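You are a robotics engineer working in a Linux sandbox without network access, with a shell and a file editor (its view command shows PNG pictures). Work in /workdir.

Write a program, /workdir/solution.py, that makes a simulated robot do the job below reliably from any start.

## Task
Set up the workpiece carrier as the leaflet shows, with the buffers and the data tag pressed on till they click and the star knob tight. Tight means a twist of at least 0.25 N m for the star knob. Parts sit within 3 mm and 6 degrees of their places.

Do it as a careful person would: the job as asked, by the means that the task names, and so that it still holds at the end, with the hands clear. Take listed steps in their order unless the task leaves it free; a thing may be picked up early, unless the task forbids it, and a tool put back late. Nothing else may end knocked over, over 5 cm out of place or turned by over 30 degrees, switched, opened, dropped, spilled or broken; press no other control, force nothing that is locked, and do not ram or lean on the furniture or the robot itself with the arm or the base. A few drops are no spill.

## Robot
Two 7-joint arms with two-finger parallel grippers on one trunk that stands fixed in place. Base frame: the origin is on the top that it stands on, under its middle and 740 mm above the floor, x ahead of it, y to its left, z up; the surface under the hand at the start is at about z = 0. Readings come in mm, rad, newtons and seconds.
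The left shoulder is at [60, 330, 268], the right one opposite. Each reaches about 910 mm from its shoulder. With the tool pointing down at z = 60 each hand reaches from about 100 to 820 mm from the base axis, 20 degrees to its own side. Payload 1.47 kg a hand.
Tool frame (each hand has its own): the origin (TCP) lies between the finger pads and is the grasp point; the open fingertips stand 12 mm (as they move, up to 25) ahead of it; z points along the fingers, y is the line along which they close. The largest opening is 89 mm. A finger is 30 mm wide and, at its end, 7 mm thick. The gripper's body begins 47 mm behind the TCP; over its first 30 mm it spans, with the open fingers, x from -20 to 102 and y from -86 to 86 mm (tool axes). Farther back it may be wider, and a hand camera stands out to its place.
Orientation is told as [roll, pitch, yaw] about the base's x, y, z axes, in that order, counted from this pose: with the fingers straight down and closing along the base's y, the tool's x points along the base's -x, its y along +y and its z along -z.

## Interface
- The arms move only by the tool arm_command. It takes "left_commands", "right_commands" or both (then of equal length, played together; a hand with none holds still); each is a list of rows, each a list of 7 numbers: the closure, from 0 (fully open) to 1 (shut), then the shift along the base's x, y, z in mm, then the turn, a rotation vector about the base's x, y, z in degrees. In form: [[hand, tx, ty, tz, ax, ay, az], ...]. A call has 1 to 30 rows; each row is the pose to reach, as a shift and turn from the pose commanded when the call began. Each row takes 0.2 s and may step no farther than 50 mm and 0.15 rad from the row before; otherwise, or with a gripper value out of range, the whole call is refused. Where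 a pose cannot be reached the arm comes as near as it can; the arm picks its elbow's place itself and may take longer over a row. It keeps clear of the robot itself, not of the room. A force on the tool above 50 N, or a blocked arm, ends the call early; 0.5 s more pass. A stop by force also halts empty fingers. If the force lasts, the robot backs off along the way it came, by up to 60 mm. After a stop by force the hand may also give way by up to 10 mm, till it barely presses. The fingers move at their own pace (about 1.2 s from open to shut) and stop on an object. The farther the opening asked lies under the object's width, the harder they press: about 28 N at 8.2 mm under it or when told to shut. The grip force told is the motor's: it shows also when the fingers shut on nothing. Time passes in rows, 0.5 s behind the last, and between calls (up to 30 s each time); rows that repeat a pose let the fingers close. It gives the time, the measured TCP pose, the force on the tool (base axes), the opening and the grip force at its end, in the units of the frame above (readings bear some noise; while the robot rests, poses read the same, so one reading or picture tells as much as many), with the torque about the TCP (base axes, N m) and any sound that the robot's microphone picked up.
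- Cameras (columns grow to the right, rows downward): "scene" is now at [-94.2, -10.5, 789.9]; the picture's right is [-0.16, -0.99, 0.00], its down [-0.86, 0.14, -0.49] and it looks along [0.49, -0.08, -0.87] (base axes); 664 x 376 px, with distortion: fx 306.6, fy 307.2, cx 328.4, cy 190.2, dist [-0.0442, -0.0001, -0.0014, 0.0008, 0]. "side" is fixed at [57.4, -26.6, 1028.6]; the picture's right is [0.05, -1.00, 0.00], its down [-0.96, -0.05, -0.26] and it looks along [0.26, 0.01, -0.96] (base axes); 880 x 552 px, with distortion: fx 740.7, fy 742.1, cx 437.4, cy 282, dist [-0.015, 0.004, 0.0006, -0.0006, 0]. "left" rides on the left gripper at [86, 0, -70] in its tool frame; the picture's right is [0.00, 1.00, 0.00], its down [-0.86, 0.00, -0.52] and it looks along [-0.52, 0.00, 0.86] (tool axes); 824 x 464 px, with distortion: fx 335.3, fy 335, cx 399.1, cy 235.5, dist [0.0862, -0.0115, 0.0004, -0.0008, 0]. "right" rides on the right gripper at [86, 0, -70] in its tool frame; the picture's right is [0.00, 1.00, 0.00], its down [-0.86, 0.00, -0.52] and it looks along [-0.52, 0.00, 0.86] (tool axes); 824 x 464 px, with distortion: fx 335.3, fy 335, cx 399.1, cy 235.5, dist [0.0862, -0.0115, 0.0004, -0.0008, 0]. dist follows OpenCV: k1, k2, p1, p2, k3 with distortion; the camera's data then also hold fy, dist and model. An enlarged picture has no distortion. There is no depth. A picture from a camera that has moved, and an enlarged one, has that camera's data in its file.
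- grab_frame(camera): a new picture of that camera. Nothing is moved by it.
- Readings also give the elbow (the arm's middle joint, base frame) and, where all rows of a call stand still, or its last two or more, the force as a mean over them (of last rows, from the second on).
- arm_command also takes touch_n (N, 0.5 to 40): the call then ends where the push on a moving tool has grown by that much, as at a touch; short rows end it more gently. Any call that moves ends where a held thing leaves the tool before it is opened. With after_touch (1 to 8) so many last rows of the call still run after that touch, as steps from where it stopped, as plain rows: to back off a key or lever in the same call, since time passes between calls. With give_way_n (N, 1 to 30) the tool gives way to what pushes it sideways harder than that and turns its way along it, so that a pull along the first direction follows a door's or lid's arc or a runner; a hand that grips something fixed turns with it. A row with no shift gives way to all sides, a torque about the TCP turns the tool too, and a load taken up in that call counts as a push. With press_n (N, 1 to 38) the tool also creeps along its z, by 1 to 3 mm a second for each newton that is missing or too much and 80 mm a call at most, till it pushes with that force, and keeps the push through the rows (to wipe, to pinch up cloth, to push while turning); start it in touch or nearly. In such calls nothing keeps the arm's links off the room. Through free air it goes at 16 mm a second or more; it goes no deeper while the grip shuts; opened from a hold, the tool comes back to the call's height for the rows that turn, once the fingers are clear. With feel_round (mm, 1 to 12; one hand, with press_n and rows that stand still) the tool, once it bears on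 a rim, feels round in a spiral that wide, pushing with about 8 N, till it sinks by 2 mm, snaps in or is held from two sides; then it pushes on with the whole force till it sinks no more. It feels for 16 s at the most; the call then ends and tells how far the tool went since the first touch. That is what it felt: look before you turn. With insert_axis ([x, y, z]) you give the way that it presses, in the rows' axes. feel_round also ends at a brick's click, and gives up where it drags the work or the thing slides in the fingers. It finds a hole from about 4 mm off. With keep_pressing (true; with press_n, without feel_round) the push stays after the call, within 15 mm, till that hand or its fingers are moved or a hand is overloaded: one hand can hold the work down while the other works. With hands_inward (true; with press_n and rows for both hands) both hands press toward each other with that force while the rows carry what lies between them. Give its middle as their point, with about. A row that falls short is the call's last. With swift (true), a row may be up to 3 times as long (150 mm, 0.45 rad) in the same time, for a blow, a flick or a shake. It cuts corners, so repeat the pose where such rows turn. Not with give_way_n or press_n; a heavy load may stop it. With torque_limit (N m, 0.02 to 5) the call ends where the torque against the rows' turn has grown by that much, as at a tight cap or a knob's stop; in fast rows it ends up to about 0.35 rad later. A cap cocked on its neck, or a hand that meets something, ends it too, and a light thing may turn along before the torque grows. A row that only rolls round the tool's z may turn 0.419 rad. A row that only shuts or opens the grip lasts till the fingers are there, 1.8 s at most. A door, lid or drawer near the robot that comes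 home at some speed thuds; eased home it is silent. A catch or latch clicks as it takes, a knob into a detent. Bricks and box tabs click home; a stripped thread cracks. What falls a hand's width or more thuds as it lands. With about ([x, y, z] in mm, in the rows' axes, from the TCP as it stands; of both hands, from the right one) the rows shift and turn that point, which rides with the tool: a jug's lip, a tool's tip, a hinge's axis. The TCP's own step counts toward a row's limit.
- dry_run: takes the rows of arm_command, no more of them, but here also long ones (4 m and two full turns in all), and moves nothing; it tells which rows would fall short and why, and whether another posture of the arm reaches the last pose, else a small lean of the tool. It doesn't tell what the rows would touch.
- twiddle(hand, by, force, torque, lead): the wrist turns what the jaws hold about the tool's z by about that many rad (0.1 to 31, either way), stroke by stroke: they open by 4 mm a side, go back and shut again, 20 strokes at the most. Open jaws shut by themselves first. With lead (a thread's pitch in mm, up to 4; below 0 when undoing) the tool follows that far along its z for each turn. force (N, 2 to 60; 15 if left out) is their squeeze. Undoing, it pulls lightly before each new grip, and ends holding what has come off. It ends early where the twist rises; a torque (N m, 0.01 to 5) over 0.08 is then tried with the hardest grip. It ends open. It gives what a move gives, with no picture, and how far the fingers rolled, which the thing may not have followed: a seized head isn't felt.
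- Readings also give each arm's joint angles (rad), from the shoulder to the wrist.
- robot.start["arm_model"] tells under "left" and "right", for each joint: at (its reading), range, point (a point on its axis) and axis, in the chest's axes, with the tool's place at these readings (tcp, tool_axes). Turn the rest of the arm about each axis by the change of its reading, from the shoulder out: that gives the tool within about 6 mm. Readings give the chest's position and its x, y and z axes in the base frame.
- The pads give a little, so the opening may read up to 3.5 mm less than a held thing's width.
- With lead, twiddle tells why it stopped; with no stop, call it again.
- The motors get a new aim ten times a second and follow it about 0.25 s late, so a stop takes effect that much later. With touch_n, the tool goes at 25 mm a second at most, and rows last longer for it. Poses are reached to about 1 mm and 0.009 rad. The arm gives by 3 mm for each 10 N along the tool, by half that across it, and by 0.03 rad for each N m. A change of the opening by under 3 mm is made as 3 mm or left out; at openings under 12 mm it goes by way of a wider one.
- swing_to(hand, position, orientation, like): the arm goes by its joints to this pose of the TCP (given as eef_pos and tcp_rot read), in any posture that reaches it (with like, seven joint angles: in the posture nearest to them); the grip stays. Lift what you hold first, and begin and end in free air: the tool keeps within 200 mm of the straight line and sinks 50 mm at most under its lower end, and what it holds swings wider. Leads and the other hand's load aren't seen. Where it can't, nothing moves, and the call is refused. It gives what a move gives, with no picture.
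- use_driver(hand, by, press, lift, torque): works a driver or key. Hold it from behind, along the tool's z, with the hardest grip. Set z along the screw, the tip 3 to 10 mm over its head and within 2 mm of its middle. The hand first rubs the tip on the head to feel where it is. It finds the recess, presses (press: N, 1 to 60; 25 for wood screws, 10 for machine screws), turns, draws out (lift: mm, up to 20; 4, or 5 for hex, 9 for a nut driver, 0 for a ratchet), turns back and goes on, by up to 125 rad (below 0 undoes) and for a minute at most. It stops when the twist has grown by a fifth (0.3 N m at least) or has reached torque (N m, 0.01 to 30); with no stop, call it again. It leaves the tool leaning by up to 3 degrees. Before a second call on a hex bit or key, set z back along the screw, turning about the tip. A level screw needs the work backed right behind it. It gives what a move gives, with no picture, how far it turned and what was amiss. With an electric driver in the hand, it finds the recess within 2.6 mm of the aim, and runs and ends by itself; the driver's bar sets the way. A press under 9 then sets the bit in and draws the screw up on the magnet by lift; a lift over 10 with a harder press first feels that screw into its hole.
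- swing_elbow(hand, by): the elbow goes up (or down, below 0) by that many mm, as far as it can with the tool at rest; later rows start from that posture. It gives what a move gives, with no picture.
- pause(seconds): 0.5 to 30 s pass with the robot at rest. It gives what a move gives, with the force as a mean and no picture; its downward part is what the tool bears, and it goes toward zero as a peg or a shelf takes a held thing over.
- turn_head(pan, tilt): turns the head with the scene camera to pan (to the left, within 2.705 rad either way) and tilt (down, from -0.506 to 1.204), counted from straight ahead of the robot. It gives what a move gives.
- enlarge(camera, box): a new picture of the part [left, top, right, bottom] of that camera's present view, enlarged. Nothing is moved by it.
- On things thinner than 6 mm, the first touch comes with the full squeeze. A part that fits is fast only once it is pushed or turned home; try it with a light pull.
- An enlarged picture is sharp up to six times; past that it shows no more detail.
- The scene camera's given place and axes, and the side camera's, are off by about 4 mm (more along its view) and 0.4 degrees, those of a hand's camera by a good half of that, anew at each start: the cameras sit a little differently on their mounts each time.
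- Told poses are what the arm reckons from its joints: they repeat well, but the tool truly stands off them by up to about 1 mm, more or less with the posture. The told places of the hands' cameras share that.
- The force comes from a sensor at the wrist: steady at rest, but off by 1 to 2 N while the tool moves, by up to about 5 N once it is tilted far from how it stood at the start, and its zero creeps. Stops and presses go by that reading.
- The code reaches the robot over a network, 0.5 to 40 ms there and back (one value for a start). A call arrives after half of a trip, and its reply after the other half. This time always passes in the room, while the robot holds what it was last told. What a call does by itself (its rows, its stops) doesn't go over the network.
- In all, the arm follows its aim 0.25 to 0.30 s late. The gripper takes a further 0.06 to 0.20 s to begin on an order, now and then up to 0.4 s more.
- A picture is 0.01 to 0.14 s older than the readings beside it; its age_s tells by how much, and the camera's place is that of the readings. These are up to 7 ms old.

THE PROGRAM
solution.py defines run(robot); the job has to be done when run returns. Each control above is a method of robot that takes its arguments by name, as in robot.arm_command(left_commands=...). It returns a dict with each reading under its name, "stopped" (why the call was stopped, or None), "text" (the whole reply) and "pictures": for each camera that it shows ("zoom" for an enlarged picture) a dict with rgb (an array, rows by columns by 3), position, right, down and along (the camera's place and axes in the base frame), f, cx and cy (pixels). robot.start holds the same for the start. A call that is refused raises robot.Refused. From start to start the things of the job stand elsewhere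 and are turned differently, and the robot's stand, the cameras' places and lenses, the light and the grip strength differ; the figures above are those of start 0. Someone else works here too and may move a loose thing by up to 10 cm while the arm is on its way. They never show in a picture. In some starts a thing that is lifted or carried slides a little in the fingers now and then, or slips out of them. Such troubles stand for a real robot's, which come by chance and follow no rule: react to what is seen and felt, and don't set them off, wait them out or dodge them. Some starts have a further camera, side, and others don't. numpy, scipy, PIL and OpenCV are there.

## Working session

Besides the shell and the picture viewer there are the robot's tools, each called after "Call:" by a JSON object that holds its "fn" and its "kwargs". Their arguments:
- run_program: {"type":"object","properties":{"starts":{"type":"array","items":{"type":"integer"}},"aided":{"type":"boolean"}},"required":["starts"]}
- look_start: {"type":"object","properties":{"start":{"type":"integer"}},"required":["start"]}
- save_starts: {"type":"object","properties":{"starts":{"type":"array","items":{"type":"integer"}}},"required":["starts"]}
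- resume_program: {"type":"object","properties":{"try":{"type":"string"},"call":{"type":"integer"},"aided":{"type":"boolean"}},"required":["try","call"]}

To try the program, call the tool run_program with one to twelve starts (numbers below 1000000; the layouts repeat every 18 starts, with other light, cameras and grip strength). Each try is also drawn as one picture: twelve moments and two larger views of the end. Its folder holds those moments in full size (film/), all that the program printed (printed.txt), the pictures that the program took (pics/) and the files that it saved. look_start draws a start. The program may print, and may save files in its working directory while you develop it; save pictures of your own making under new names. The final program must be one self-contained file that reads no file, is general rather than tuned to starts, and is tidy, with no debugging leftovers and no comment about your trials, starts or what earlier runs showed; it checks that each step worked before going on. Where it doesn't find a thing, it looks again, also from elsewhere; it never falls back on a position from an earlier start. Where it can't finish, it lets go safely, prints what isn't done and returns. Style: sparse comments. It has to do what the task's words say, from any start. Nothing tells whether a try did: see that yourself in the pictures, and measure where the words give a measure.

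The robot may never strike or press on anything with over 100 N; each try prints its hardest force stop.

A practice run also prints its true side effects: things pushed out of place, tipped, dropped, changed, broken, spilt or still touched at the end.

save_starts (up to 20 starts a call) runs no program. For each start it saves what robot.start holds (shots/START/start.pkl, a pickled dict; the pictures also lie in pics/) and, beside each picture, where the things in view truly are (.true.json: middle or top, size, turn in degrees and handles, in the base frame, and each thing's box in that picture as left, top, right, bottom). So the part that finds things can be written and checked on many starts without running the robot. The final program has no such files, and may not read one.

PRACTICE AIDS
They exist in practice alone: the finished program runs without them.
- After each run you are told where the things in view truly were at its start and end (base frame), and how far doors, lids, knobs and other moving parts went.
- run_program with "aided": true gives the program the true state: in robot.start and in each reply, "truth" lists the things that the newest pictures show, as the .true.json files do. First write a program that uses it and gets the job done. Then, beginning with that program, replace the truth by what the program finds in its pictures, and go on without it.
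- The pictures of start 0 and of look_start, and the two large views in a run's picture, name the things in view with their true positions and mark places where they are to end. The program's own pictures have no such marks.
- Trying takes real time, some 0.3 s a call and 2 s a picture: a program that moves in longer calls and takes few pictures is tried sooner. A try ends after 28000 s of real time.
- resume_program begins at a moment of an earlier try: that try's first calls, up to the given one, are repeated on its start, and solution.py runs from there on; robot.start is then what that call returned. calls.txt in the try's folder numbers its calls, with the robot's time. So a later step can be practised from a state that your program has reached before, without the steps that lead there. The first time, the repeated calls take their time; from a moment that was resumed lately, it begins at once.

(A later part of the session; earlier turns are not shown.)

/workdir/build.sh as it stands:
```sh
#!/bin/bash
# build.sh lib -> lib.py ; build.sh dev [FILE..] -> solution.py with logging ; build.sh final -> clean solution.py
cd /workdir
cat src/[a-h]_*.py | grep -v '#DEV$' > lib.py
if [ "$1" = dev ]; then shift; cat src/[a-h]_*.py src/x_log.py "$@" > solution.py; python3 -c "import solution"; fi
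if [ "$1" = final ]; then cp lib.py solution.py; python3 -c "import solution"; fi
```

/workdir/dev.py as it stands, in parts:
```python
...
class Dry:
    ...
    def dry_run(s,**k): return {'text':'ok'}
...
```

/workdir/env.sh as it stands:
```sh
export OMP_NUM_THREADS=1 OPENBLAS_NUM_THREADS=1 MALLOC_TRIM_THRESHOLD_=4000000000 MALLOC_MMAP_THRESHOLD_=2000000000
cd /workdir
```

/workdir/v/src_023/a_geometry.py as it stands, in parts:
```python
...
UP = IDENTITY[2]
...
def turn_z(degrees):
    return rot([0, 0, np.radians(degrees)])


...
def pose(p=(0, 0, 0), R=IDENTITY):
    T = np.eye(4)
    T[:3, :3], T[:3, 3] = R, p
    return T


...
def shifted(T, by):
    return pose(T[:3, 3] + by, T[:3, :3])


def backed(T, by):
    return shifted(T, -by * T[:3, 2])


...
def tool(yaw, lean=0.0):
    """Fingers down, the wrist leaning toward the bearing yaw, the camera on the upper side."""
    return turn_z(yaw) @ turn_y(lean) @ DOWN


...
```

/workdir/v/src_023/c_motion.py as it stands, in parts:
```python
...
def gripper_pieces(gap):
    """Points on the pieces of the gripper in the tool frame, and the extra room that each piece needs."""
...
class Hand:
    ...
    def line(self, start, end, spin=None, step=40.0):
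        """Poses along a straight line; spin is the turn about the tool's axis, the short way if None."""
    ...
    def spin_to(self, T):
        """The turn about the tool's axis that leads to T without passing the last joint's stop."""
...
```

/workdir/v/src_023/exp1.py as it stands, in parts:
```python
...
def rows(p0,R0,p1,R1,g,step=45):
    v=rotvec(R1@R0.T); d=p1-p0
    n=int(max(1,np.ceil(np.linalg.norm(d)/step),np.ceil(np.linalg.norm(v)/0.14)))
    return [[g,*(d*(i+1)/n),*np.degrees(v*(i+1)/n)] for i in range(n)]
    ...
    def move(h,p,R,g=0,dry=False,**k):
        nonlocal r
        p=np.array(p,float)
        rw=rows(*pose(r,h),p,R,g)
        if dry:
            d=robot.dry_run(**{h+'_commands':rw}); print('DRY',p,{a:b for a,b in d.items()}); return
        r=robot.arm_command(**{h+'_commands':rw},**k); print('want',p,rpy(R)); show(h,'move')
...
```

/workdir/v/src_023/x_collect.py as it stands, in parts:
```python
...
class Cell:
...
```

View /workdir/v/m.png

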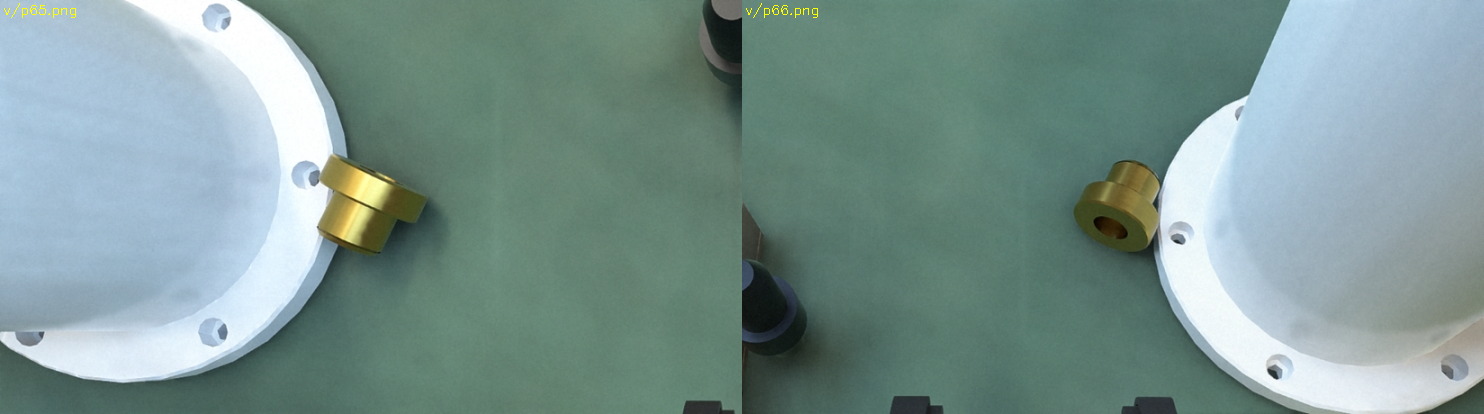

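```bash
cd /workdir && . ./env.sh; head -c 2500 runs/013_start39/printed.txt; cat > v/x_probe.py <<'E'

def run(robot):
    cell = Cell(robot); cell.reply = robot.pause(seconds=0.5)
    L, R = cell.hands
    def dry(h, poses): return robot.dry_run(**{h.name + '_commands': h.rows(poses)})['text'].replace('\n', ' / ')
    R.move(pose([330, -200, 250], tool(0, 0)))
    for h in (R, L):
        if h is L:
            R.move(pose([330, -470, 340], tool(0, 0))); L.move(pose([330, 0, 250], tool(0, 0)))
        for az, lean, gap, spin in ((0, 45, 33, 0), (0, 60, 33, 0), (0, 72, 33, 0), (0, 60, 0, 0), (0, 45, 0, 90), (50, 60, 33, 0), (50, 45, 33, 0)):
            h.opening = gap; out = turn_z(az)[:, 0]
            Rm = tool(az, lean) @ turn_z(spin)
            tips = gripper_pieces(gap)[0][0]
            def at(r):
                P = tips @ Rm.T
                return pose(np.array([60, -330, 0]) + out * (r - (P @ out).min()) + UP * (2 - P[:, 2].min()), Rm)
            U = shifted(backed(at(110), 50), UP * 80)
            ps = [T for T in h.line(h.T, U)][::-1][::2][::-1] + [at(110)]
            rs = list(range(94, 58, -2))
            text = dry(h, ps + [at(r) for r in rs])
            m = re.findall(r'row (\d+)', text)
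            k = int(m[0]) - len(ps) - 1 if m else None
            print(h.name, az, lean, gap, spin, 'first short at r', None if k is None else (rs[k] if k >= 0 else 'early'), text[:170])
E
./build.sh dev v/x_probe.py
```

```text
(no output)
```

Call:
{"fn": "resume_program", "kwargs": {"try": "023_start105", "call": 2}}

```text
start 105: the program ran to its end; ended at 10 s after 18 calls; force stops 0; side effects: none; picture: runs/024_start105/film.png
truly, at the start (base frame, mm): carrier plate middle [296.0, 10.0, 39.0], turned 122.0 degrees; brass bush middle [365.0, -175.0, 22.0], turned -90.0 degrees; thin locating pin middle [194.0, -192.0, 11.0], turned 91.0 degrees; brass bush middle [507.0, -311.0, 14.0], turned 90.0 degrees; thick locating pin middle [247.0, -294.0, 27.0], turned 43.0 degrees; nest plate middle [435.0, -235.0, 38.0], turned -90.0 degrees; thick washer middle [415.0, 171.0, 14.0], turned 161.0 degrees; corner buffer middle [494.0, 224.0, 17.0], turned -99.0 degrees; corner buffer middle [357.0, 338.0, 22.0], turned 3.0 degrees; corner buffer middle [297.0, 312.0, 22.0], turned 177.0 degrees; corner buffer middle [328.0, 234.0, 22.0], turned -115.0 degrees; star knob middle [431.0, 342.0, 26.0], turned -73.0 degrees; data tag middle [275.0, 158.0, 15.0], turned 1.0 degrees; buffer board middle [370.0, 270.0, 9.0], turned -90.0 degrees; pin board middle [370.0, -235.0, 15.0], turned -90.0 degrees; leaflet middle [635.0, 20.0, 133.0], turned -90.0 degrees
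truly, at the end (base frame, mm): carrier plate middle [296.0, 10.0, 39.0], turned 122.0 degrees; brass bush middle [365.0, -175.0, 22.0], turned -90.0 degrees; thin locating pin middle [194.0, -192.0, 11.0], turned 91.0 degrees; brass bush middle [507.0, -311.0, 14.0], turned 90.0 degrees; thick locating pin middle [247.0, -294.0, 27.0], turned 43.0 degrees; nest plate middle [435.0, -235.0, 38.0], turned -90.0 degrees; thick washer middle [415.0, 171.0, 14.0], turned 161.0 degrees; corner buffer middle [494.0, 224.0, 17.0], turned -99.0 degrees; corner buffer middle [357.0, 338.0, 22.0], turned 3.0 degrees; corner buffer middle [297.0, 312.0, 22.0], turned 177.0 degrees; corner buffer middle [328.0, 234.0, 22.0], turned -115.0 degrees; star knob middle [431.0, 342.0, 26.0], turned -73.0 degrees; data tag middle [275.0, 158.0, 15.0], turned 1.0 degrees; pin board middle [370.0, -235.0, 15.0], turned -90.0 degrees; leaflet middle [635.0, 20.0, 133.0], turned -90.0 degrees; buffer board middle [370.0, 270.0, 9.0], turned -90.0 degrees
right 0 45 33 0 first short at r 62 right hand would fall short: row 21, 22 (row 21: the arm would meet the robot's body; short by 4.0 mm and 0.0 rad; no clear posture reaches the last pose from here; it do
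right 0 60 33 0 first short at r None every row is in reach
right 0 72 33 0 first short at r None every row is in reach
right 0 60 0 0 first short at r None every row is in reach
right 0 45 0 90 first short at r 94 right hand would fall short: row 11, 12, 13, 14, 15, 16, 17, 18, 19, 20, 21, 22, 23, 24, 25, 26, 27, 28 (row 11: the arm would meet the robot's body; short by 12.0 mm and
right 50 60 33 0 first short at r None every row is in reach
right 50 45 33 0 first short at r None every row is in reach
left 0 45 33 0 first short at r early left hand would fall short: row 5, 6, 23, 24 (row 5: the arm is stretched; short by 36.0 mm and 0.07 rad; no clear posture reaches the last pose from here)
left 0 60 33 0 first short at r early left hand would fall short: row 5, 6, 7, 8, 9, 10, 11, 12, 13, 14, 15, 16, 17, 18, 19, 20, 21, 22, 23, 24 (row 5: the arm is stretched; short by 65.0 mm and 0.192 rad; no
left 0 72 33 0 first short at r early left hand would fall short: row 4, 5, 6, 7, 8, 9, 10, 11, 12, 13, 14, 15, 16, 17, 18, 19, 20, 21, 22, 23, 24 (row 4: the arm is stretched; short by 10.0 mm and 0.035 rad;
left 0 60 0 0 first short at r early left hand would fall short: row 5, 6, 7, 8, 9, 10, 11, 12, 13, 14, 15, 16, 17, 18, 19, 20, 21, 22, 23, 24 (row 5: the arm is stretched; short by 65.0 mm and 0.192 rad; no
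left 0 45 0 90 first short at r early left hand would fall short: row 9, 10, 11, 12, 13, 14, 15, 16, 17, 18, 19, 20, 21, 22, 23, 24, 25, 26, 27, 28 (row 9: joint 7 at its end (1 is at the shoulder); short by 
left 50 60 33 0 first short at r None every row is in reach
left 50 45 33 0 first short at r None every row is in reach
```

```bash
cd /workdir && . ./env.sh; cat > v/x_probe.py <<'E'

def run(robot):
    cell = Cell(robot); cell.reply = robot.pause(seconds=0.5)
    L, R = cell.hands
    def dry(h, poses): return robot.dry_run(**{h.name + '_commands': h.rows(poses)})['text'].replace('\n', ' / ')
    res = []
    for h in (R, L):
        h.move(pose([330, 200 * h.side, 250], tool(0, 0)))
    for h, col in ((R, -330), (L, -330)):
        if h is L:
            R.move(pose([330, -470, 340], tool(0, 0))); L.move(pose([300, -30, 250], tool(0, 0)))
        for az in ((0, 50, -40) if h is R else (50, 75)):
            for rel, lean, spin, gap in itertools.product((0, 45, -45, 90), (0, 20, 35, 50, 62), (0, 90, -90, 180), (0, 45)):
                if (lean == 0 and rel not in (0, 45)) or (abs(spin) and lean > 40) or (gap == 0 and (rel or az != 50)): continue
                h.opening = gap; out = turn_z(az)[:, 0]
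                Rm = tool(az + rel, lean) @ turn_z(spin)
                tips = gripper_pieces(gap)[0][0]
                def at(r):
                    P = tips @ Rm.T
                    return pose(np.array([60, col, 0]) + out * (r - (P.mean(0) @ out)) + UP * (2 - P[:, 2].min()), Rm)
                U = shifted(at(230), UP * 80)
                ps = h.line(h.T, U, h.spin_to(U))[::-1]
                ps = ps[::int(np.ceil(len(ps) / 6))][::-1] + [at(230)]
                lo = None
                for rs in (list(range(210, 59, -7)), None):
                    if rs is None:
                        if lo is None: break
                        rs = list(np.arange(lo + 14, lo - 1, -1.0))
                    try: text = dry(h, ps + [at(r) for r in rs])
                    except Exception as e: text = 'row 0 ' + str(e)
                    m = re.findall(r'row (\d+)', text)
                    k = int(m[0]) - len(ps) - 1 if m else None
                    lo = rs[k] if k is not None and k >= 0 and 'body' in text[:260] else None
                res.append((h.name, az, rel, lean, spin, gap, lo, k, at(lo or 63), text[:260]))
    _pickle.dump(res, open('probe.pkl', 'wb'))
E
./build.sh dev v/x_probe.py
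```

```text
(no output)
```

Call:
{"fn": "resume_program", "kwargs": {"try": "023_start105", "call": 2}}

```text
start 105: the program ran to its end; ended at 20 s after 527 calls; force stops 0; side effects: none; picture: runs/025_start105/film.png
truly, at the start (base frame, mm): carrier plate middle [296.0, 10.0, 39.0], turned 122.0 degrees; brass bush middle [365.0, -175.0, 22.0], turned -90.0 degrees; thin locating pin middle [194.0, -192.0, 11.0], turned 91.0 degrees; brass bush middle [507.0, -311.0, 14.0], turned 90.0 degrees; thick locating pin middle [247.0, -294.0, 27.0], turned 43.0 degrees; nest plate middle [435.0, -235.0, 38.0], turned -90.0 degrees; thick washer middle [415.0, 171.0, 14.0], turned 161.0 degrees; corner buffer middle [494.0, 224.0, 17.0], turned -99.0 degrees; corner buffer middle [357.0, 338.0, 22.0], turned 3.0 degrees; corner buffer middle [297.0, 312.0, 22.0], turned 177.0 degrees; corner buffer middle [328.0, 234.0, 22.0], turned -115.0 degrees; star knob middle [431.0, 342.0, 26.0], turned -73.0 degrees; data tag middle [275.0, 158.0, 15.0], turned 1.0 degrees; buffer board middle [370.0, 270.0, 9.0], turned -90.0 degrees; pin board middle [370.0, -235.0, 15.0], turned -90.0 degrees; leaflet middle [635.0, 20.0, 133.0], turned -90.0 degrees
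truly, at the end (base frame, mm): carrier plate middle [296.0, 10.0, 39.0], turned 122.0 degrees; brass bush middle [365.0, -175.0, 22.0], turned -90.0 degrees; thin locating pin middle [194.0, -192.0, 11.0], turned 91.0 degrees; brass bush middle [507.0, -311.0, 14.0], turned 90.0 degrees; thick locating pin middle [247.0, -294.0, 27.0], turned 43.0 degrees; nest plate middle [435.0, -235.0, 38.0], turned -90.0 degrees; thick washer middle [415.0, 171.0, 14.0], turned 161.0 degrees; corner buffer middle [494.0, 224.0, 17.0], turned -99.0 degrees; corner buffer middle [357.0, 338.0, 22.0], turned 3.0 degrees; corner buffer middle [297.0, 312.0, 22.0], turned 177.0 degrees; corner buffer middle [328.0, 234.0, 22.0], turned -115.0 degrees; star knob middle [431.0, 342.0, 26.0], turned -73.0 degrees; data tag middle [275.0, 158.0, 15.0], turned 1.0 degrees; pin board middle [370.0, -235.0, 15.0], turned -90.0 degrees; leaflet middle [635.0, 20.0, 133.0], turned -90.0 degrees; buffer board middle [370.0, 270.0, 9.0], turned -90.0 degrees
```

```bash
cd /workdir && ls && wc -l src/*.py && cat build.sh
```

```text
bench.py
build.sh
calall.py
cmp.py
colstat.py
dev.py
e.py
ed.py
env.sh
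fitdims.py
fitknob.py
fitparts.py
lg.sh
lib.py
mont.py
pics
resume.py
runs
shots
show.py
solution.py
src
start0
t1.py
t10.py
t11.py
t12.py
t13.py
t14.py
t15.py
t16.py
t17.py
t18.py
t19.py
t2.py
t20.py
t21.py
t22.py
t23.py
t24.py
t25.py
t26.py
t27.py
t3.py
t4.py
t5.py
t6.py
t7.py
t8.py
t9.py
tr.sh
v
   131 src/a_geometry.py
   114 src/b_things.py
   319 src/c_motion.py
   350 src/d_vision.py
   309 src/e_finding.py
    60 src/exp1.py
    58 src/exp2.py
    34 src/exp3.py
    32 src/exp4.py
    40 src/exphead.py
   269 src/f_planning.py
   210 src/g_cell.py
   345 src/h_job.py
    29 src/kin0.py
    77 src/x_collect.py
    43 src/x_log.py
  2420 total
#!/bin/bash
# build.sh lib -> lib.py ; build.sh dev [FILE..] -> solution.py with logging ; build.sh final -> clean solution.py
cd /workdir
cat src/[a-h]_*.py | grep -v '#DEV$' > lib.py
if [ "$1" = dev ]; then shift; cat src/[a-h]_*.py src/x_log.py "$@" > solution.py; python3 -c "import solution"; fi
if [ "$1" = final ]; then cp lib.py solution.py; python3 -c "import solution"; fi
```

```bash
cd /workdir && cat src/a_geometry.py src/b_things.py src/c_motion.py
```

```text
"""Sets up the workpiece carrier: buffers, tag, bushes, pins, nest plate, washer, star knob.

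Lengths are in mm. A pose is a 4 x 4 matrix. A thing's frame has its origin in the middle of
its foot and its z along the way that is up once it is fitted.
"""
import contextlib
import functools
import heapq
import itertools
import math
import re
import warnings
from typing import NamedTuple

import cv2
import numpy as np
from scipy import ndimage
from scipy.spatial.transform import Rotation


# ---------------------------------------------------------------- geometry

IDENTITY = np.eye(3)
UP = IDENTITY[2]
DOWN = np.diag([-1.0, 1.0, -1.0])


def unit(v):
    v = np.asarray(v, float)
    return v / (norm(v)[..., None] + 1e-12)


def norm(v):
    return np.sqrt(np.einsum('...i,...i', v, v))


def wrap(angle):
    return (angle + np.pi) % (2 * np.pi) - np.pi


def angle_between(a, b):
    return np.degrees(np.arccos(np.clip(unit(a) @ unit(b), -1, 1)))


def rot(v):
    x, y, z = map(float, v)
    angle = math.sqrt(x * x + y * y + z * z) + 1e-12
    K = np.array([[0, -z, y], [z, 0, -x], [-y, x, 0]]) / angle
    return IDENTITY + math.sin(angle) * K + (1 - math.cos(angle)) * K @ K


def rotvec(R):
    return Rotation.from_matrix(R).as_rotvec()


def turn_z(degrees):
    return rot([0, 0, np.radians(degrees)])


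def turn_y(degrees):
    return rot([0, np.radians(degrees), 0])


def turn_onto(a, b):
    """The shortest rotation that takes direction a to direction b."""
    axis = np.cross(unit(a), unit(b))
    if norm(axis) < 1e-9:
        axis = np.cross(a, [0.6, 0.64, 0.48])
    return rot(unit(axis) * np.radians(angle_between(a, b)))


def pose(p=(0, 0, 0), R=IDENTITY):
    T = np.eye(4)
    T[:3, :3], T[:3, 3] = R, p
    return T


def inverse(T):
    return pose(-T[:3, :3].T @ T[:3, 3], T[:3, :3].T)


def apply(T, points):
    return np.asarray(points, float) @ T[:3, :3].T + T[:3, 3]


def shifted(T, by):
    return pose(T[:3, 3] + by, T[:3, :3])


def backed(T, by):
    return shifted(T, -by * T[:3, 2])


def heading(T):
    return np.degrees(np.arctan2(T[1, 0], T[0, 0]))


def tool(yaw, lean=0.0):
    """Fingers down, the wrist leaning toward the bearing yaw, the camera on the upper side."""
    return turn_z(yaw) @ turn_y(lean) @ DOWN


def circle(count):
    t = (np.arange(count) + 0.5) * 2 * np.pi / count
    return np.c_[np.cos(t), np.sin(t), np.zeros(count)]


def box(centre, size):
    return pose(centre), np.array(size, float) / 2, False


def cylinder(x, y, radius, low, high):
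    return pose([x, y, (low + high) / 2]), np.array([radius, radius, (high - low) / 2]), True


def distance(points, solid):
    """Signed distance from points to a box or a cylinder."""
    T, half, is_round = solid
    q = np.abs((points - T[:3, 3]) @ T[:3, :3])
    a, b, c = q[..., 0] - half[0], q[..., 1] - half[1], q[..., 2] - half[2]
    if is_round:
        a, b = np.hypot(q[..., 0], q[..., 1]) - half[0], -1e3
    outside = np.maximum(a, 0) ** 2 + np.maximum(b, 0) ** 2 + np.maximum(c, 0) ** 2
    return np.sqrt(outside) + np.minimum(np.maximum(np.maximum(a, b), c), 0)


def box_surface(low, high, spacing):
    axes = [np.linspace(a, b, int(np.ceil((b - a) / spacing)) + 1) for a, b in zip(low, high)]
    grid = np.stack(np.meshgrid(*axes), -1).reshape(-1, 3)
    return grid[(np.isclose(grid, low) | np.isclose(grid, high)).any(1)]


# ---------------------------------------------------------------- the kit

# Outlines of the round things as (radius, height), from the foot up.
PROFILES = {
    'buffer': [(18.5, 0), (19, 0.5), (19, 19.5), (18.5, 20)],
    'tag': [(14.4, 0), (14.9, 0.5), (14.9, 12.3), (14.2, 13)],
    'bush': [(7.6, 0), (8.85, 1.7), (8.85, 14), (13.3, 14), (13.8, 14.5), (13.8, 22.5), (13.3, 23)],
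    'thin pin': [(4.7, 0), (5.85, 1.6), (5.85, 18), (10.9, 18), (10.9, 30), (5.9, 30), (5.9, 47), (3.1, 53.5)],
    'thick pin': [(4.7, 0), (5.85, 1.6), (5.85, 18), (10.9, 18), (10.9, 30), (7.85, 30), (7.85, 47), (5, 53.5)],
    'washer': [(15.3, 0), (15.7, 0.4), (15.7, 7.6), (15.3, 8)],
    'knob': [(9.2, 0), (9.2, 16), (20, 16), (20, 25), (17.3, 27), (5, 28)],
    'corner stud': [(5, 0), (5, 12), (3.45, 15)],
    'tag peg': [(3, 0), (3, 6), (1.4, 9)],
    'screw': [(3.85, 0), (3.85, 55), (2.8, 57)],
    'peg': [(3.65, 0), (3.65, 5), (3, 6)],
}
PROFILES['plain knob'] = PROFILES['knob']
# Radii of the circles that show on the under side and on the top.
FACE_CIRCLES = {
    'buffer': ([6, 9.5], [5.2, 9.5]), 'tag': ([4.7], [3.2, 10, 11.4]), 'bush': ([6.1], [6.1]),
    'washer': ([4.3], [4.3]), 'knob': ([5.2], []),
}
STAR_LOBE = 0.085
RESTING_TILTS = {'buffer': (0, 90, 180), 'tag': (0, 90, 180), 'bush': (0, 69, 90, 180), 'thin pin': (0, 90),
                 'thick pin': (0, 90), 'washer': (0, 180), 'knob': (0, 58, 90, 180)}
SHANK = {'bush': 14, 'thin pin': 18, 'thick pin': 18}
KIT = {'buffer': 4, 'tag': 1, 'bush': 2, 'thin pin': 1, 'thick pin': 1, 'nest': 1, 'washer': 1, 'knob': 1}
PLATE_TOP = 20.0
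STUDS = [(84, 64), (-84, 64), (-84, -64), (84, -64)]
TAG_PEG = (0, -57)
BUSH_HOLES = [(-36, 0), (36, 0)]

# Flat things: size, circles on the top as (x, y, radius), and what stands on the top.
PLATES = {
    'carrier': ((200, 160, PLATE_TOP), [(*at, 9.15) for at in BUSH_HOLES] + [(*TAG_PEG, 15.4), (*TAG_PEG, 18.5)],
                [('corner stud', at) for at in STUDS] + [('tag peg', TAG_PEG), ('screw', (0, 0))]),
    'board A': ((190, 220, 12), [],
                [('peg', (x, y)) for x in (-45, 45) for y in (0, 65)] + [('peg', (x, -60)) for x in (-60, 0, 60)]),
    'board B': ((200, 220, 24), [(-60, -5, 9.5), (60, -5, 9.5), (-30, -62, 6.5), (30, -62, 6.5)], []),
    'nest': ((180, 48, 16), [(-71, 0, 10), (-36, 0, 6.0), (0, 0, 4.3), (36, 0, 7.9), (71, 0, 10)], []),
}
LABELS = {'carrier': box((0, 56, PLATE_TOP), (100, 6, 0)), 'board A': box((0, -101, 12), (84, 6, 0)),
          'board B': box((0, -101, 24), (84, 6, 0))}
LEAFLET = pose((0, 48, 132.5), rot([np.radians(-20), 0, 0])), np.array([210, 1, 141.0]), False


def profile_solids(kind, x=0, y=0, z=0):
    profile = PROFILES[kind]
    return [cylinder(x, y, max(r0, r1) * (1 + STAR_LOBE * (kind == 'knob' and r1 > 12)), z + z0, z + z1)
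            for (r0, z0), (r1, z1) in zip(profile, profile[1:]) if z1 > z0]


@functools.lru_cache(None)
def own_solids(kind):
    if kind == 'leaflet':
        return [LEAFLET, (pose((0, 192, 0), turn_z(180)) @ LEAFLET[0], *LEAFLET[1:])]
    if kind in PROFILES:
        return profile_solids(kind)
    size, _, posts = PLATES[kind]
    solids = [box((0, 0, size[2] / 2), size)]
    solids += [cylinder(*at, PROFILES[post][0][0], 0, size[2] + height(post)) for post, at in posts]
    if kind == 'board B':
        solids += [box((x, 65, 15), (8, 64, 30)) for x in (-50, 50)]
    return solids


def height(kind):
    if kind == 'leaflet':
        return 265
    return PROFILES[kind][-1][1] if kind in PROFILES else PLATES[kind][0][2]


ROBOT_SOLIDS = [cylinder(0, 0, 62, 0, 130), cylinder(-20, 0, 40, 0, 800)] + [
    cylinder(60, y, *shape) for y in (-330, 330) for shape in ((64, 0, 12), (50, 0, 190), (75, 190, 330))]
# The robot lets no hand come closer to the arms' columns than this.
KEEP_OFF = [cylinder(60, y, 77, 0, 330) for y in (-330, 330)]


class Thing:
    def __init__(self, kind, T, score=0.0):
        self.kind, self.T, self.score = kind, T, score
        self.seat = None
        self.squeeze = 1.0

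    @property
    def axis(self):
        return self.T[:3, 2]

    @property
    def centre(self):
        return apply(self.T, [0, 0, height(self.kind) / 2])

    @property
    def tilt(self):
        return angle_between(self.axis, UP)

    def solids(self):
        return [(self.T @ T, half, is_round) for T, half, is_round in own_solids(self.kind)]


def solids_of(things):
    return [solid for thing in things for solid in thing.solids()]


def ground_level(points, things):
    """The height of the plate or table under the points."""
    level = np.zeros(points.shape[:-1])
    for thing in things:
        if thing.kind in PLATES:
            length, width, top = PLATES[thing.kind][0]
            over = (np.abs(apply(inverse(thing.T), points)[..., :2]) < [length / 2, width / 2]).all(-1)
            level = np.maximum(level, over * (thing.T[2, 3] + top))
    return level

# ---------------------------------------------------------------- arms

OPEN = 88.9
CAMERA = pose([86, 0, -70], turn_y(-31.1) @ turn_z(90))


class Trouble(Exception):
    """A step did not work; the job may still go on after a fresh look."""


def fingertip(gap):
    """How far the fingertips stand ahead of the TCP."""
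    return np.sqrt(55 ** 2 - (35.5 - (OPEN - gap) / 2) ** 2) - 29.7


@functools.lru_cache(None)
def gripper_pieces(gap):
    """Points on the pieces of the gripper in the tool frame, and the extra room that each piece needs."""
    tip, inner = fingertip(gap), gap / 2
    pieces = []
    for out, back, front, width, spacing, margin in ((7.5, 20, 0, 15.5, 4, 0), (11, 38, 20, 16, 6, 0.5),
                                                     (22, 52, 38, 16, 8, 1.5), (42, 100, 52, 16, 12, 3)):
        piece = box_surface((-width, inner, tip - back), (width, inner + out, tip - front), spacing)
        pieces.append((np.vstack([piece, piece * [1, -1, 1]]), margin))
    return pieces + [(box_surface((-38, -52, -150), (38, 52, -75), 15), 5),
                     (box_surface((66, -16, -115), (103, 16, -48), 10), 4),
                     (box_surface((-48, -48, -290), (48, 48, -150), 24), 10)]


@functools.lru_cache(None)
def part_cloud(kind):
    if kind == 'nest':
        return box_surface((-90, -24, 0), (90, 24, 16), 8)
    return np.vstack([circle(24) * r + UP * z for r, z in PROFILES[kind]])


class Room:
    """The free space above the table and between some solids."""

    def __init__(self, solids):
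        self.solids = solids
        centres = np.reshape([T[:3, 3] for T, _, _ in solids], (-1, 3))
        extents = np.reshape([np.abs(T[:3, :3]) @ half for T, half, _ in solids], (-1, 3))
        self.low, self.high = centres - extents, centres + extents

    def around(self, points, most=25):
        """The least distance from a cloud of points, or from each of several, to anything."""
        least = np.minimum(points[..., 2].min(-1), most)
        flat = points.reshape(-1, 3)
        apart = np.maximum(self.low - flat.max(0), flat.min(0) - self.high).max(1)
        for k in np.nonzero(apart < least.max())[0]:
            least = np.minimum(least, distance(points, self.solids[k]).min(-1))
        return least

    def clearance(self, T, gap, most=25):
        """The least distance from the gripper to anything."""
        for points, margin in gripper_pieces(round(gap)):
            most = self.around(apply(T, points), most + margin) - margin
            if most < 0:
                break
        return most


def swing_and_spin(R):
    swing = turn_onto(-UP, R[:, 2])
    return rotvec(swing), np.radians(heading(swing.T @ R @ DOWN))


class Chain:
    """Kinematics of one arm."""

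    def __init__(self, model, chest):
        self.zero, self.range = np.array(model['at']), np.array(model['range'])
        self.points, self.axes = np.array(model['point']) + chest, unit(model['axis'])
        self.solved = {}
        self.tool = pose(np.array(model['tcp']) + chest,
                         Rotation.from_matrix(np.array(model['tool_axes']).T).as_matrix())

    def forward(self, q):
        R, t, points, axes = np.eye(3), np.zeros(3), [], []
        for point, axis, angle in zip(self.points, self.axes, q - self.zero):
            points.append(R @ point + t)
            axes.append(R @ axis)
            R = R @ rot(axis * angle)
            t = points[-1] - R @ point
        return pose(t, R) @ self.tool, np.array(points), np.array(axes)

    def bearing(self, T):
        wrist = T[:3, 3] - 200 * T[:3, 2] - self.points[0]
        return np.arctan2(wrist[1], wrist[0])

    def solve(self, T):
        """Joint angles that reach T, or a pose close to it, with the elbow up; None if there are none."""
        key = np.round(T[:3] / [0.04, 0.04, 0.04, 20]).astype(int).tobytes()
        if key not in self.solved:
            self.solved[key] = self.search(T)
        return self.solved[key]

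    def search(self, T):
        sense, bearing = self.axes[0, 2], self.bearing(T)
        roll = wrap(swing_and_spin(T[:3, :3])[1] - np.pi - bearing)
        q = np.array([sense * bearing, -0.1, 0, 2.4, 0, 0.9, -sense * roll])
        weight = np.array([1, 1, 0.3, 1, 1, 1, 1])
        for _ in range(20):
            now, points, axes = self.forward(q)
            error = np.r_[(T[:3, 3] - now[:3, 3]) / 300, rotvec(T[:3, :3] @ now[:3, :3].T)]
            if np.abs(error).max() < 5e-3:
                q[6] = wrap(q[6])
                inside = (q > self.range[:, 0] + 0.03) & (q < self.range[:, 1] + [-0.03, -0.03, -0.03, 0.06, -0.03, -0.03, 0])
                return q if inside[:6].all() else None
            J = np.vstack([np.cross(axes, now[:3, 3] - points).T / 300, axes.T]) * weight
            step = weight * (J.T @ np.linalg.solve(J @ J.T + 1e-3 * np.eye(6), error))
            q += step * min(1, 0.4 / np.abs(step).max())
        return None


class Hand:
    def __init__(self, cell, name):
        self.cell, self.name = cell, name
        self.side = 1 if name == 'left' else -1
        start = cell.robot.start
        self.chain = Chain(start['arm_model'][name], np.array(start['chest position']))
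        self.opening = OPEN
        self.held = None
        self.grip = None
        self.origin = None
        self.raised_at = None
        self.mount = np.eye(4)
        self.mat = None

    def reading(self, what):
        return np.array(self.cell.reply[f'{self.name}_{what}'], float)

    @property
    def T(self):
        R = Rotation.from_euler('xyz', self.reading('tcp_rot')).as_matrix()
        return pose(self.reading('eef_pos'), R @ DOWN)

    @property
    def gap(self):
        return float(self.reading('finger_gap'))

    def holds(self):
        return self.gap > self.opening + 3

    def rows(self, poses):
        now, rows, last = self.T, [], np.zeros(3)
        for T in poses:
            v = rotvec(T[:3, :3] @ now[:3, :3].T)
            last = min((v, v - 2 * np.pi * unit(v)), key=lambda option: norm(option - last))
            rows.append([1 - self.opening / OPEN, *map(float, T[:3, 3] - now[:3, 3]), *map(float, np.degrees(last))])
        return rows

    def command(self, rows, **options):
        reply = self.cell.call('arm_command', **{self.name + '_commands': rows}, **options)
        return reply['stopped']

    def line(self, start, end, spin=None, step=40.0):
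        """Poses along a straight line; spin is the turn about the tool's axis, the short way if None."""
        (swing0, spin0), (swing1, spin1) = swing_and_spin(start[:3, :3]), swing_and_spin(end[:3, :3])
        spin = wrap(spin1 - spin0) if spin is None else spin
        shift = end[:3, 3] - start[:3, 3]
        count = int(max(norm(shift) / step, (norm(swing1 - swing0) + abs(spin)) / 0.135)) + 1
        return [pose(start[:3, 3] + t * shift,
                     rot(swing0 + t * (swing1 - swing0)) @ rot(UP * (spin0 + t * spin)) @ DOWN)
                for t in np.arange(1, count + 1) / count]

    def legs(self, corners):
        return [T for a, b in zip(corners, corners[1:]) for T in self.line(a, b)]

    def follow(self, poses):
        """Tells whether the tool has arrived."""
        for first in range(0, len(poses), 21):
            stretch = poses[first:first + 21]
            stopped = self.command(self.rows(stretch))
            if stopped:
                raise Trouble(f'{self.name} hand {stopped}')
            left = inverse(self.T) @ stretch[-1]
            if norm(left[:3, 3]) > 4 or norm(rotvec(left[:3, :3])) > 0.04:
                return False
        return True

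    def move(self, T):
        if not self.follow(self.line(self.T, T)):
            raise Trouble(f'the {self.name} hand fell short')

    def shift(self, by, step=25.0, **options):
        """Moves by that much, whatever the tool bears; tells why the move was stopped."""
        count = int(norm(by) / step) + 1
        return self.command([[1 - self.opening / OPEN, *map(float, by * (k + 1) / count), 0, 0, 0] for k in range(count)], **options)

    def set_opening(self, opening):
        self.opening = float(np.clip(opening, 0, OPEN))
        self.shift(np.zeros(3))

    def in_reach(self, poses):
        picked = poses[::-1][::int(np.ceil(len(poses) / 30))][::-1]
        try:
            return 'fall short' not in self.cell.ask('dry_run', **{self.name + '_commands': self.rows(picked)})['text']
        except Trouble:
            return False

    def strain(self, T):
        """How awkward the arm's posture at T is; infinite where T is out of reach."""
        q = self.chain.solve(T)
        if q is None:
            return np.inf
        if Room(self.cell.backdrop()).around(self.chain.forward(q)[1][3:6], 70) < 60:
            return np.inf
        crowded = max(230 - norm(backed(T, 150)[:2, 3] - [60, -330 * self.side]), 0) / 25
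        return crowded + np.maximum([abs(q[6]) - 2.6, abs(q[6]) - 2.9, q[3] - 2.8, 0.9 - q[3], 0.45 - q[5]], 0) @ [6, 25, 7, 3, 10]

    def effort(self, T):
        strain = self.strain(T)
        if np.isinf(strain):
            return strain
        roll = abs(self.chain.solve(T)[6] - self.reading('joint angles')[6])
        return strain + 0.2 * roll + norm(T[:3, 3] - self.T[:3, 3]) / 500

    def spin_to(self, T):
        """The turn about the tool's axis that leads to T without passing the last joint's stop."""
        q = self.chain.solve(T)
        spins = []
        for where, joint in ((self.T, self.reading('joint angles')[6]), (T, 0 if q is None else q[6])):
            guess = np.pi + self.chain.bearing(where) + self.side * joint
            spins.append(guess + wrap(swing_and_spin(where[:3, :3])[1] - guess))
        return spins[1] - spins[0]

    def clearance(self, T, room):
        least = room.clearance(T, max(self.gap, self.opening), 14)
        return room.around(apply(T @ self.grip, part_cloud(self.held.kind)), least) if self.held else least

    def is_free(self, start, end, spin, room, needed):
        return all(self.clearance(T, room) >= needed(T) for T in self.line(start, end, spin, step=15))

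    def ways(self, goal):
        """Paths to the goal that keep clear of things: out to some level, across and in. The most direct first."""
        start, room = self.T, self.cell.room()
        ends = [(T[:3, 3], self.clearance(T, room) - 2) for T in (start, goal)]
        spins = [self.spin_to(goal)]
        if abs(spins[0]) > np.pi + 0.5:
            spins.append(wrap(spins[0]))

        def needed(T):
            return min(12, *[clear + norm(T[:3, 3] - at) / 4 for at, clear in ends])

        def exits(T, level):
            inward = ([320, 120 * self.side, 0] - T[:3, 3]) * [1, 1, 0]
            overs = (shifted(T, aside + UP * max(level - T[2, 3], 0)) for aside in (0, inward / 2, inward, *circle(8) * 80))
            return list(itertools.islice((over for over in overs if self.is_free(T, over, None, room, needed)), 3))

        if norm(goal[:2, 3] - start[:2, 3]) < 70 and self.is_free(start, goal, spins[0], room, lambda T: min(12, ends[0][1], ends[1][1])):
            yield self.line(start, goal, spins[0])

        def crossings(level):
            return (leg for leg in itertools.product(exits(start, level), exits(goal, level), spins)
                    if self.is_free(*leg, room, needed))

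        levels = functools.lru_cache(None)(crossings)
        for level in (105, 140, 200, 320) * 6:
            for out, over, spin in itertools.islice(levels(level), 3):
                legs = (start, out, None), (out, over, spin), (over, goal, None)
                yield [T for leg in legs if leg[2] is not None or not np.allclose(*leg[:2]) for T in self.line(*leg)]

    def raise_elbow(self):
        q = self.chain.solve(self.T)
        if q is not None and self.raised_at != self.T.round(1).tolist():
            elbow, best = (self.chain.forward(angles)[1][3] for angles in (self.reading('joint angles'), q))
            if norm(best - elbow) > 90 and best[2] > elbow[2] + 10:
                with contextlib.suppress(Trouble):
                    self.cell.call('swing_elbow', hand=self.name, by=float(best[2] - elbow[2]))
                log('elbow', self.name, elbow.round(), best.round(), self.chain.forward(self.reading('joint angles'))[1][3].round()) #DEV
                self.raised_at = self.T.round(1).tolist()

    def route(self, goal, then=()):
        """A free path to the goal from which the poses in then can be reached too, or None."""
        self.raise_elbow()
        onward = self.legs([goal, *then])
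        paths = itertools.islice(self.ways(goal), 50 if self.held else 7)
        return next((path for path in paths if self.in_reach(path + onward)), None)

    def go(self, goal, then=()):
        for _ in range(2):
            path = self.route(goal, then)
            if not path or self.follow(path):
                return bool(path)
        return False

    def rise(self):
        """Goes high above the table without turning; in a tight spot, first back along the fingers."""
        room = self.cell.room()
        needed = min(self.clearance(self.T, room) - 2, 12)
        for out in (backed(self.T, by) for by in (0, 60, 120, 180)):
            path = self.legs([self.T, out, shifted(out, UP * max(340 - out[2, 3], 0))])
            if all(self.clearance(T, room) >= needed for T in path) and self.in_reach(path) and self.follow(path):
                return
        self.move(shifted(self.T, UP * (340 - self.T[2, 3])))

    def swing(self, T):
        """Goes by the joints to a pose high above the table, into the elbow-up posture."""
        if self.T[2, 3] < 320:
            self.rise()
        with warnings.catch_warnings():
            warnings.simplefilter('ignore')
            angles = Rotation.from_matrix(T[:3, :3] @ DOWN).as_euler('xyz')
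        self.cell.call('swing_to', hand=self.name, position=T[:3, 3].tolist(), orientation=angles.tolist(),
                       like=self.chain.solve(T).tolist())

    def park(self):
        goal = pose([300, 470 * self.side, 340], tool(180 + 30 * self.side))
        if norm(self.T[:3, 3] - goal[:3, 3]) > 10:
            if not self.go(goal):
                self.swing(goal)
            self.raise_elbow()
            if abs(self.reading('joint angles')[2]) > 1.8:
                with contextlib.suppress(Trouble):
                    self.swing(goal)
                log('unflip', self.name, self.reading('joint angles')) #DEV
```

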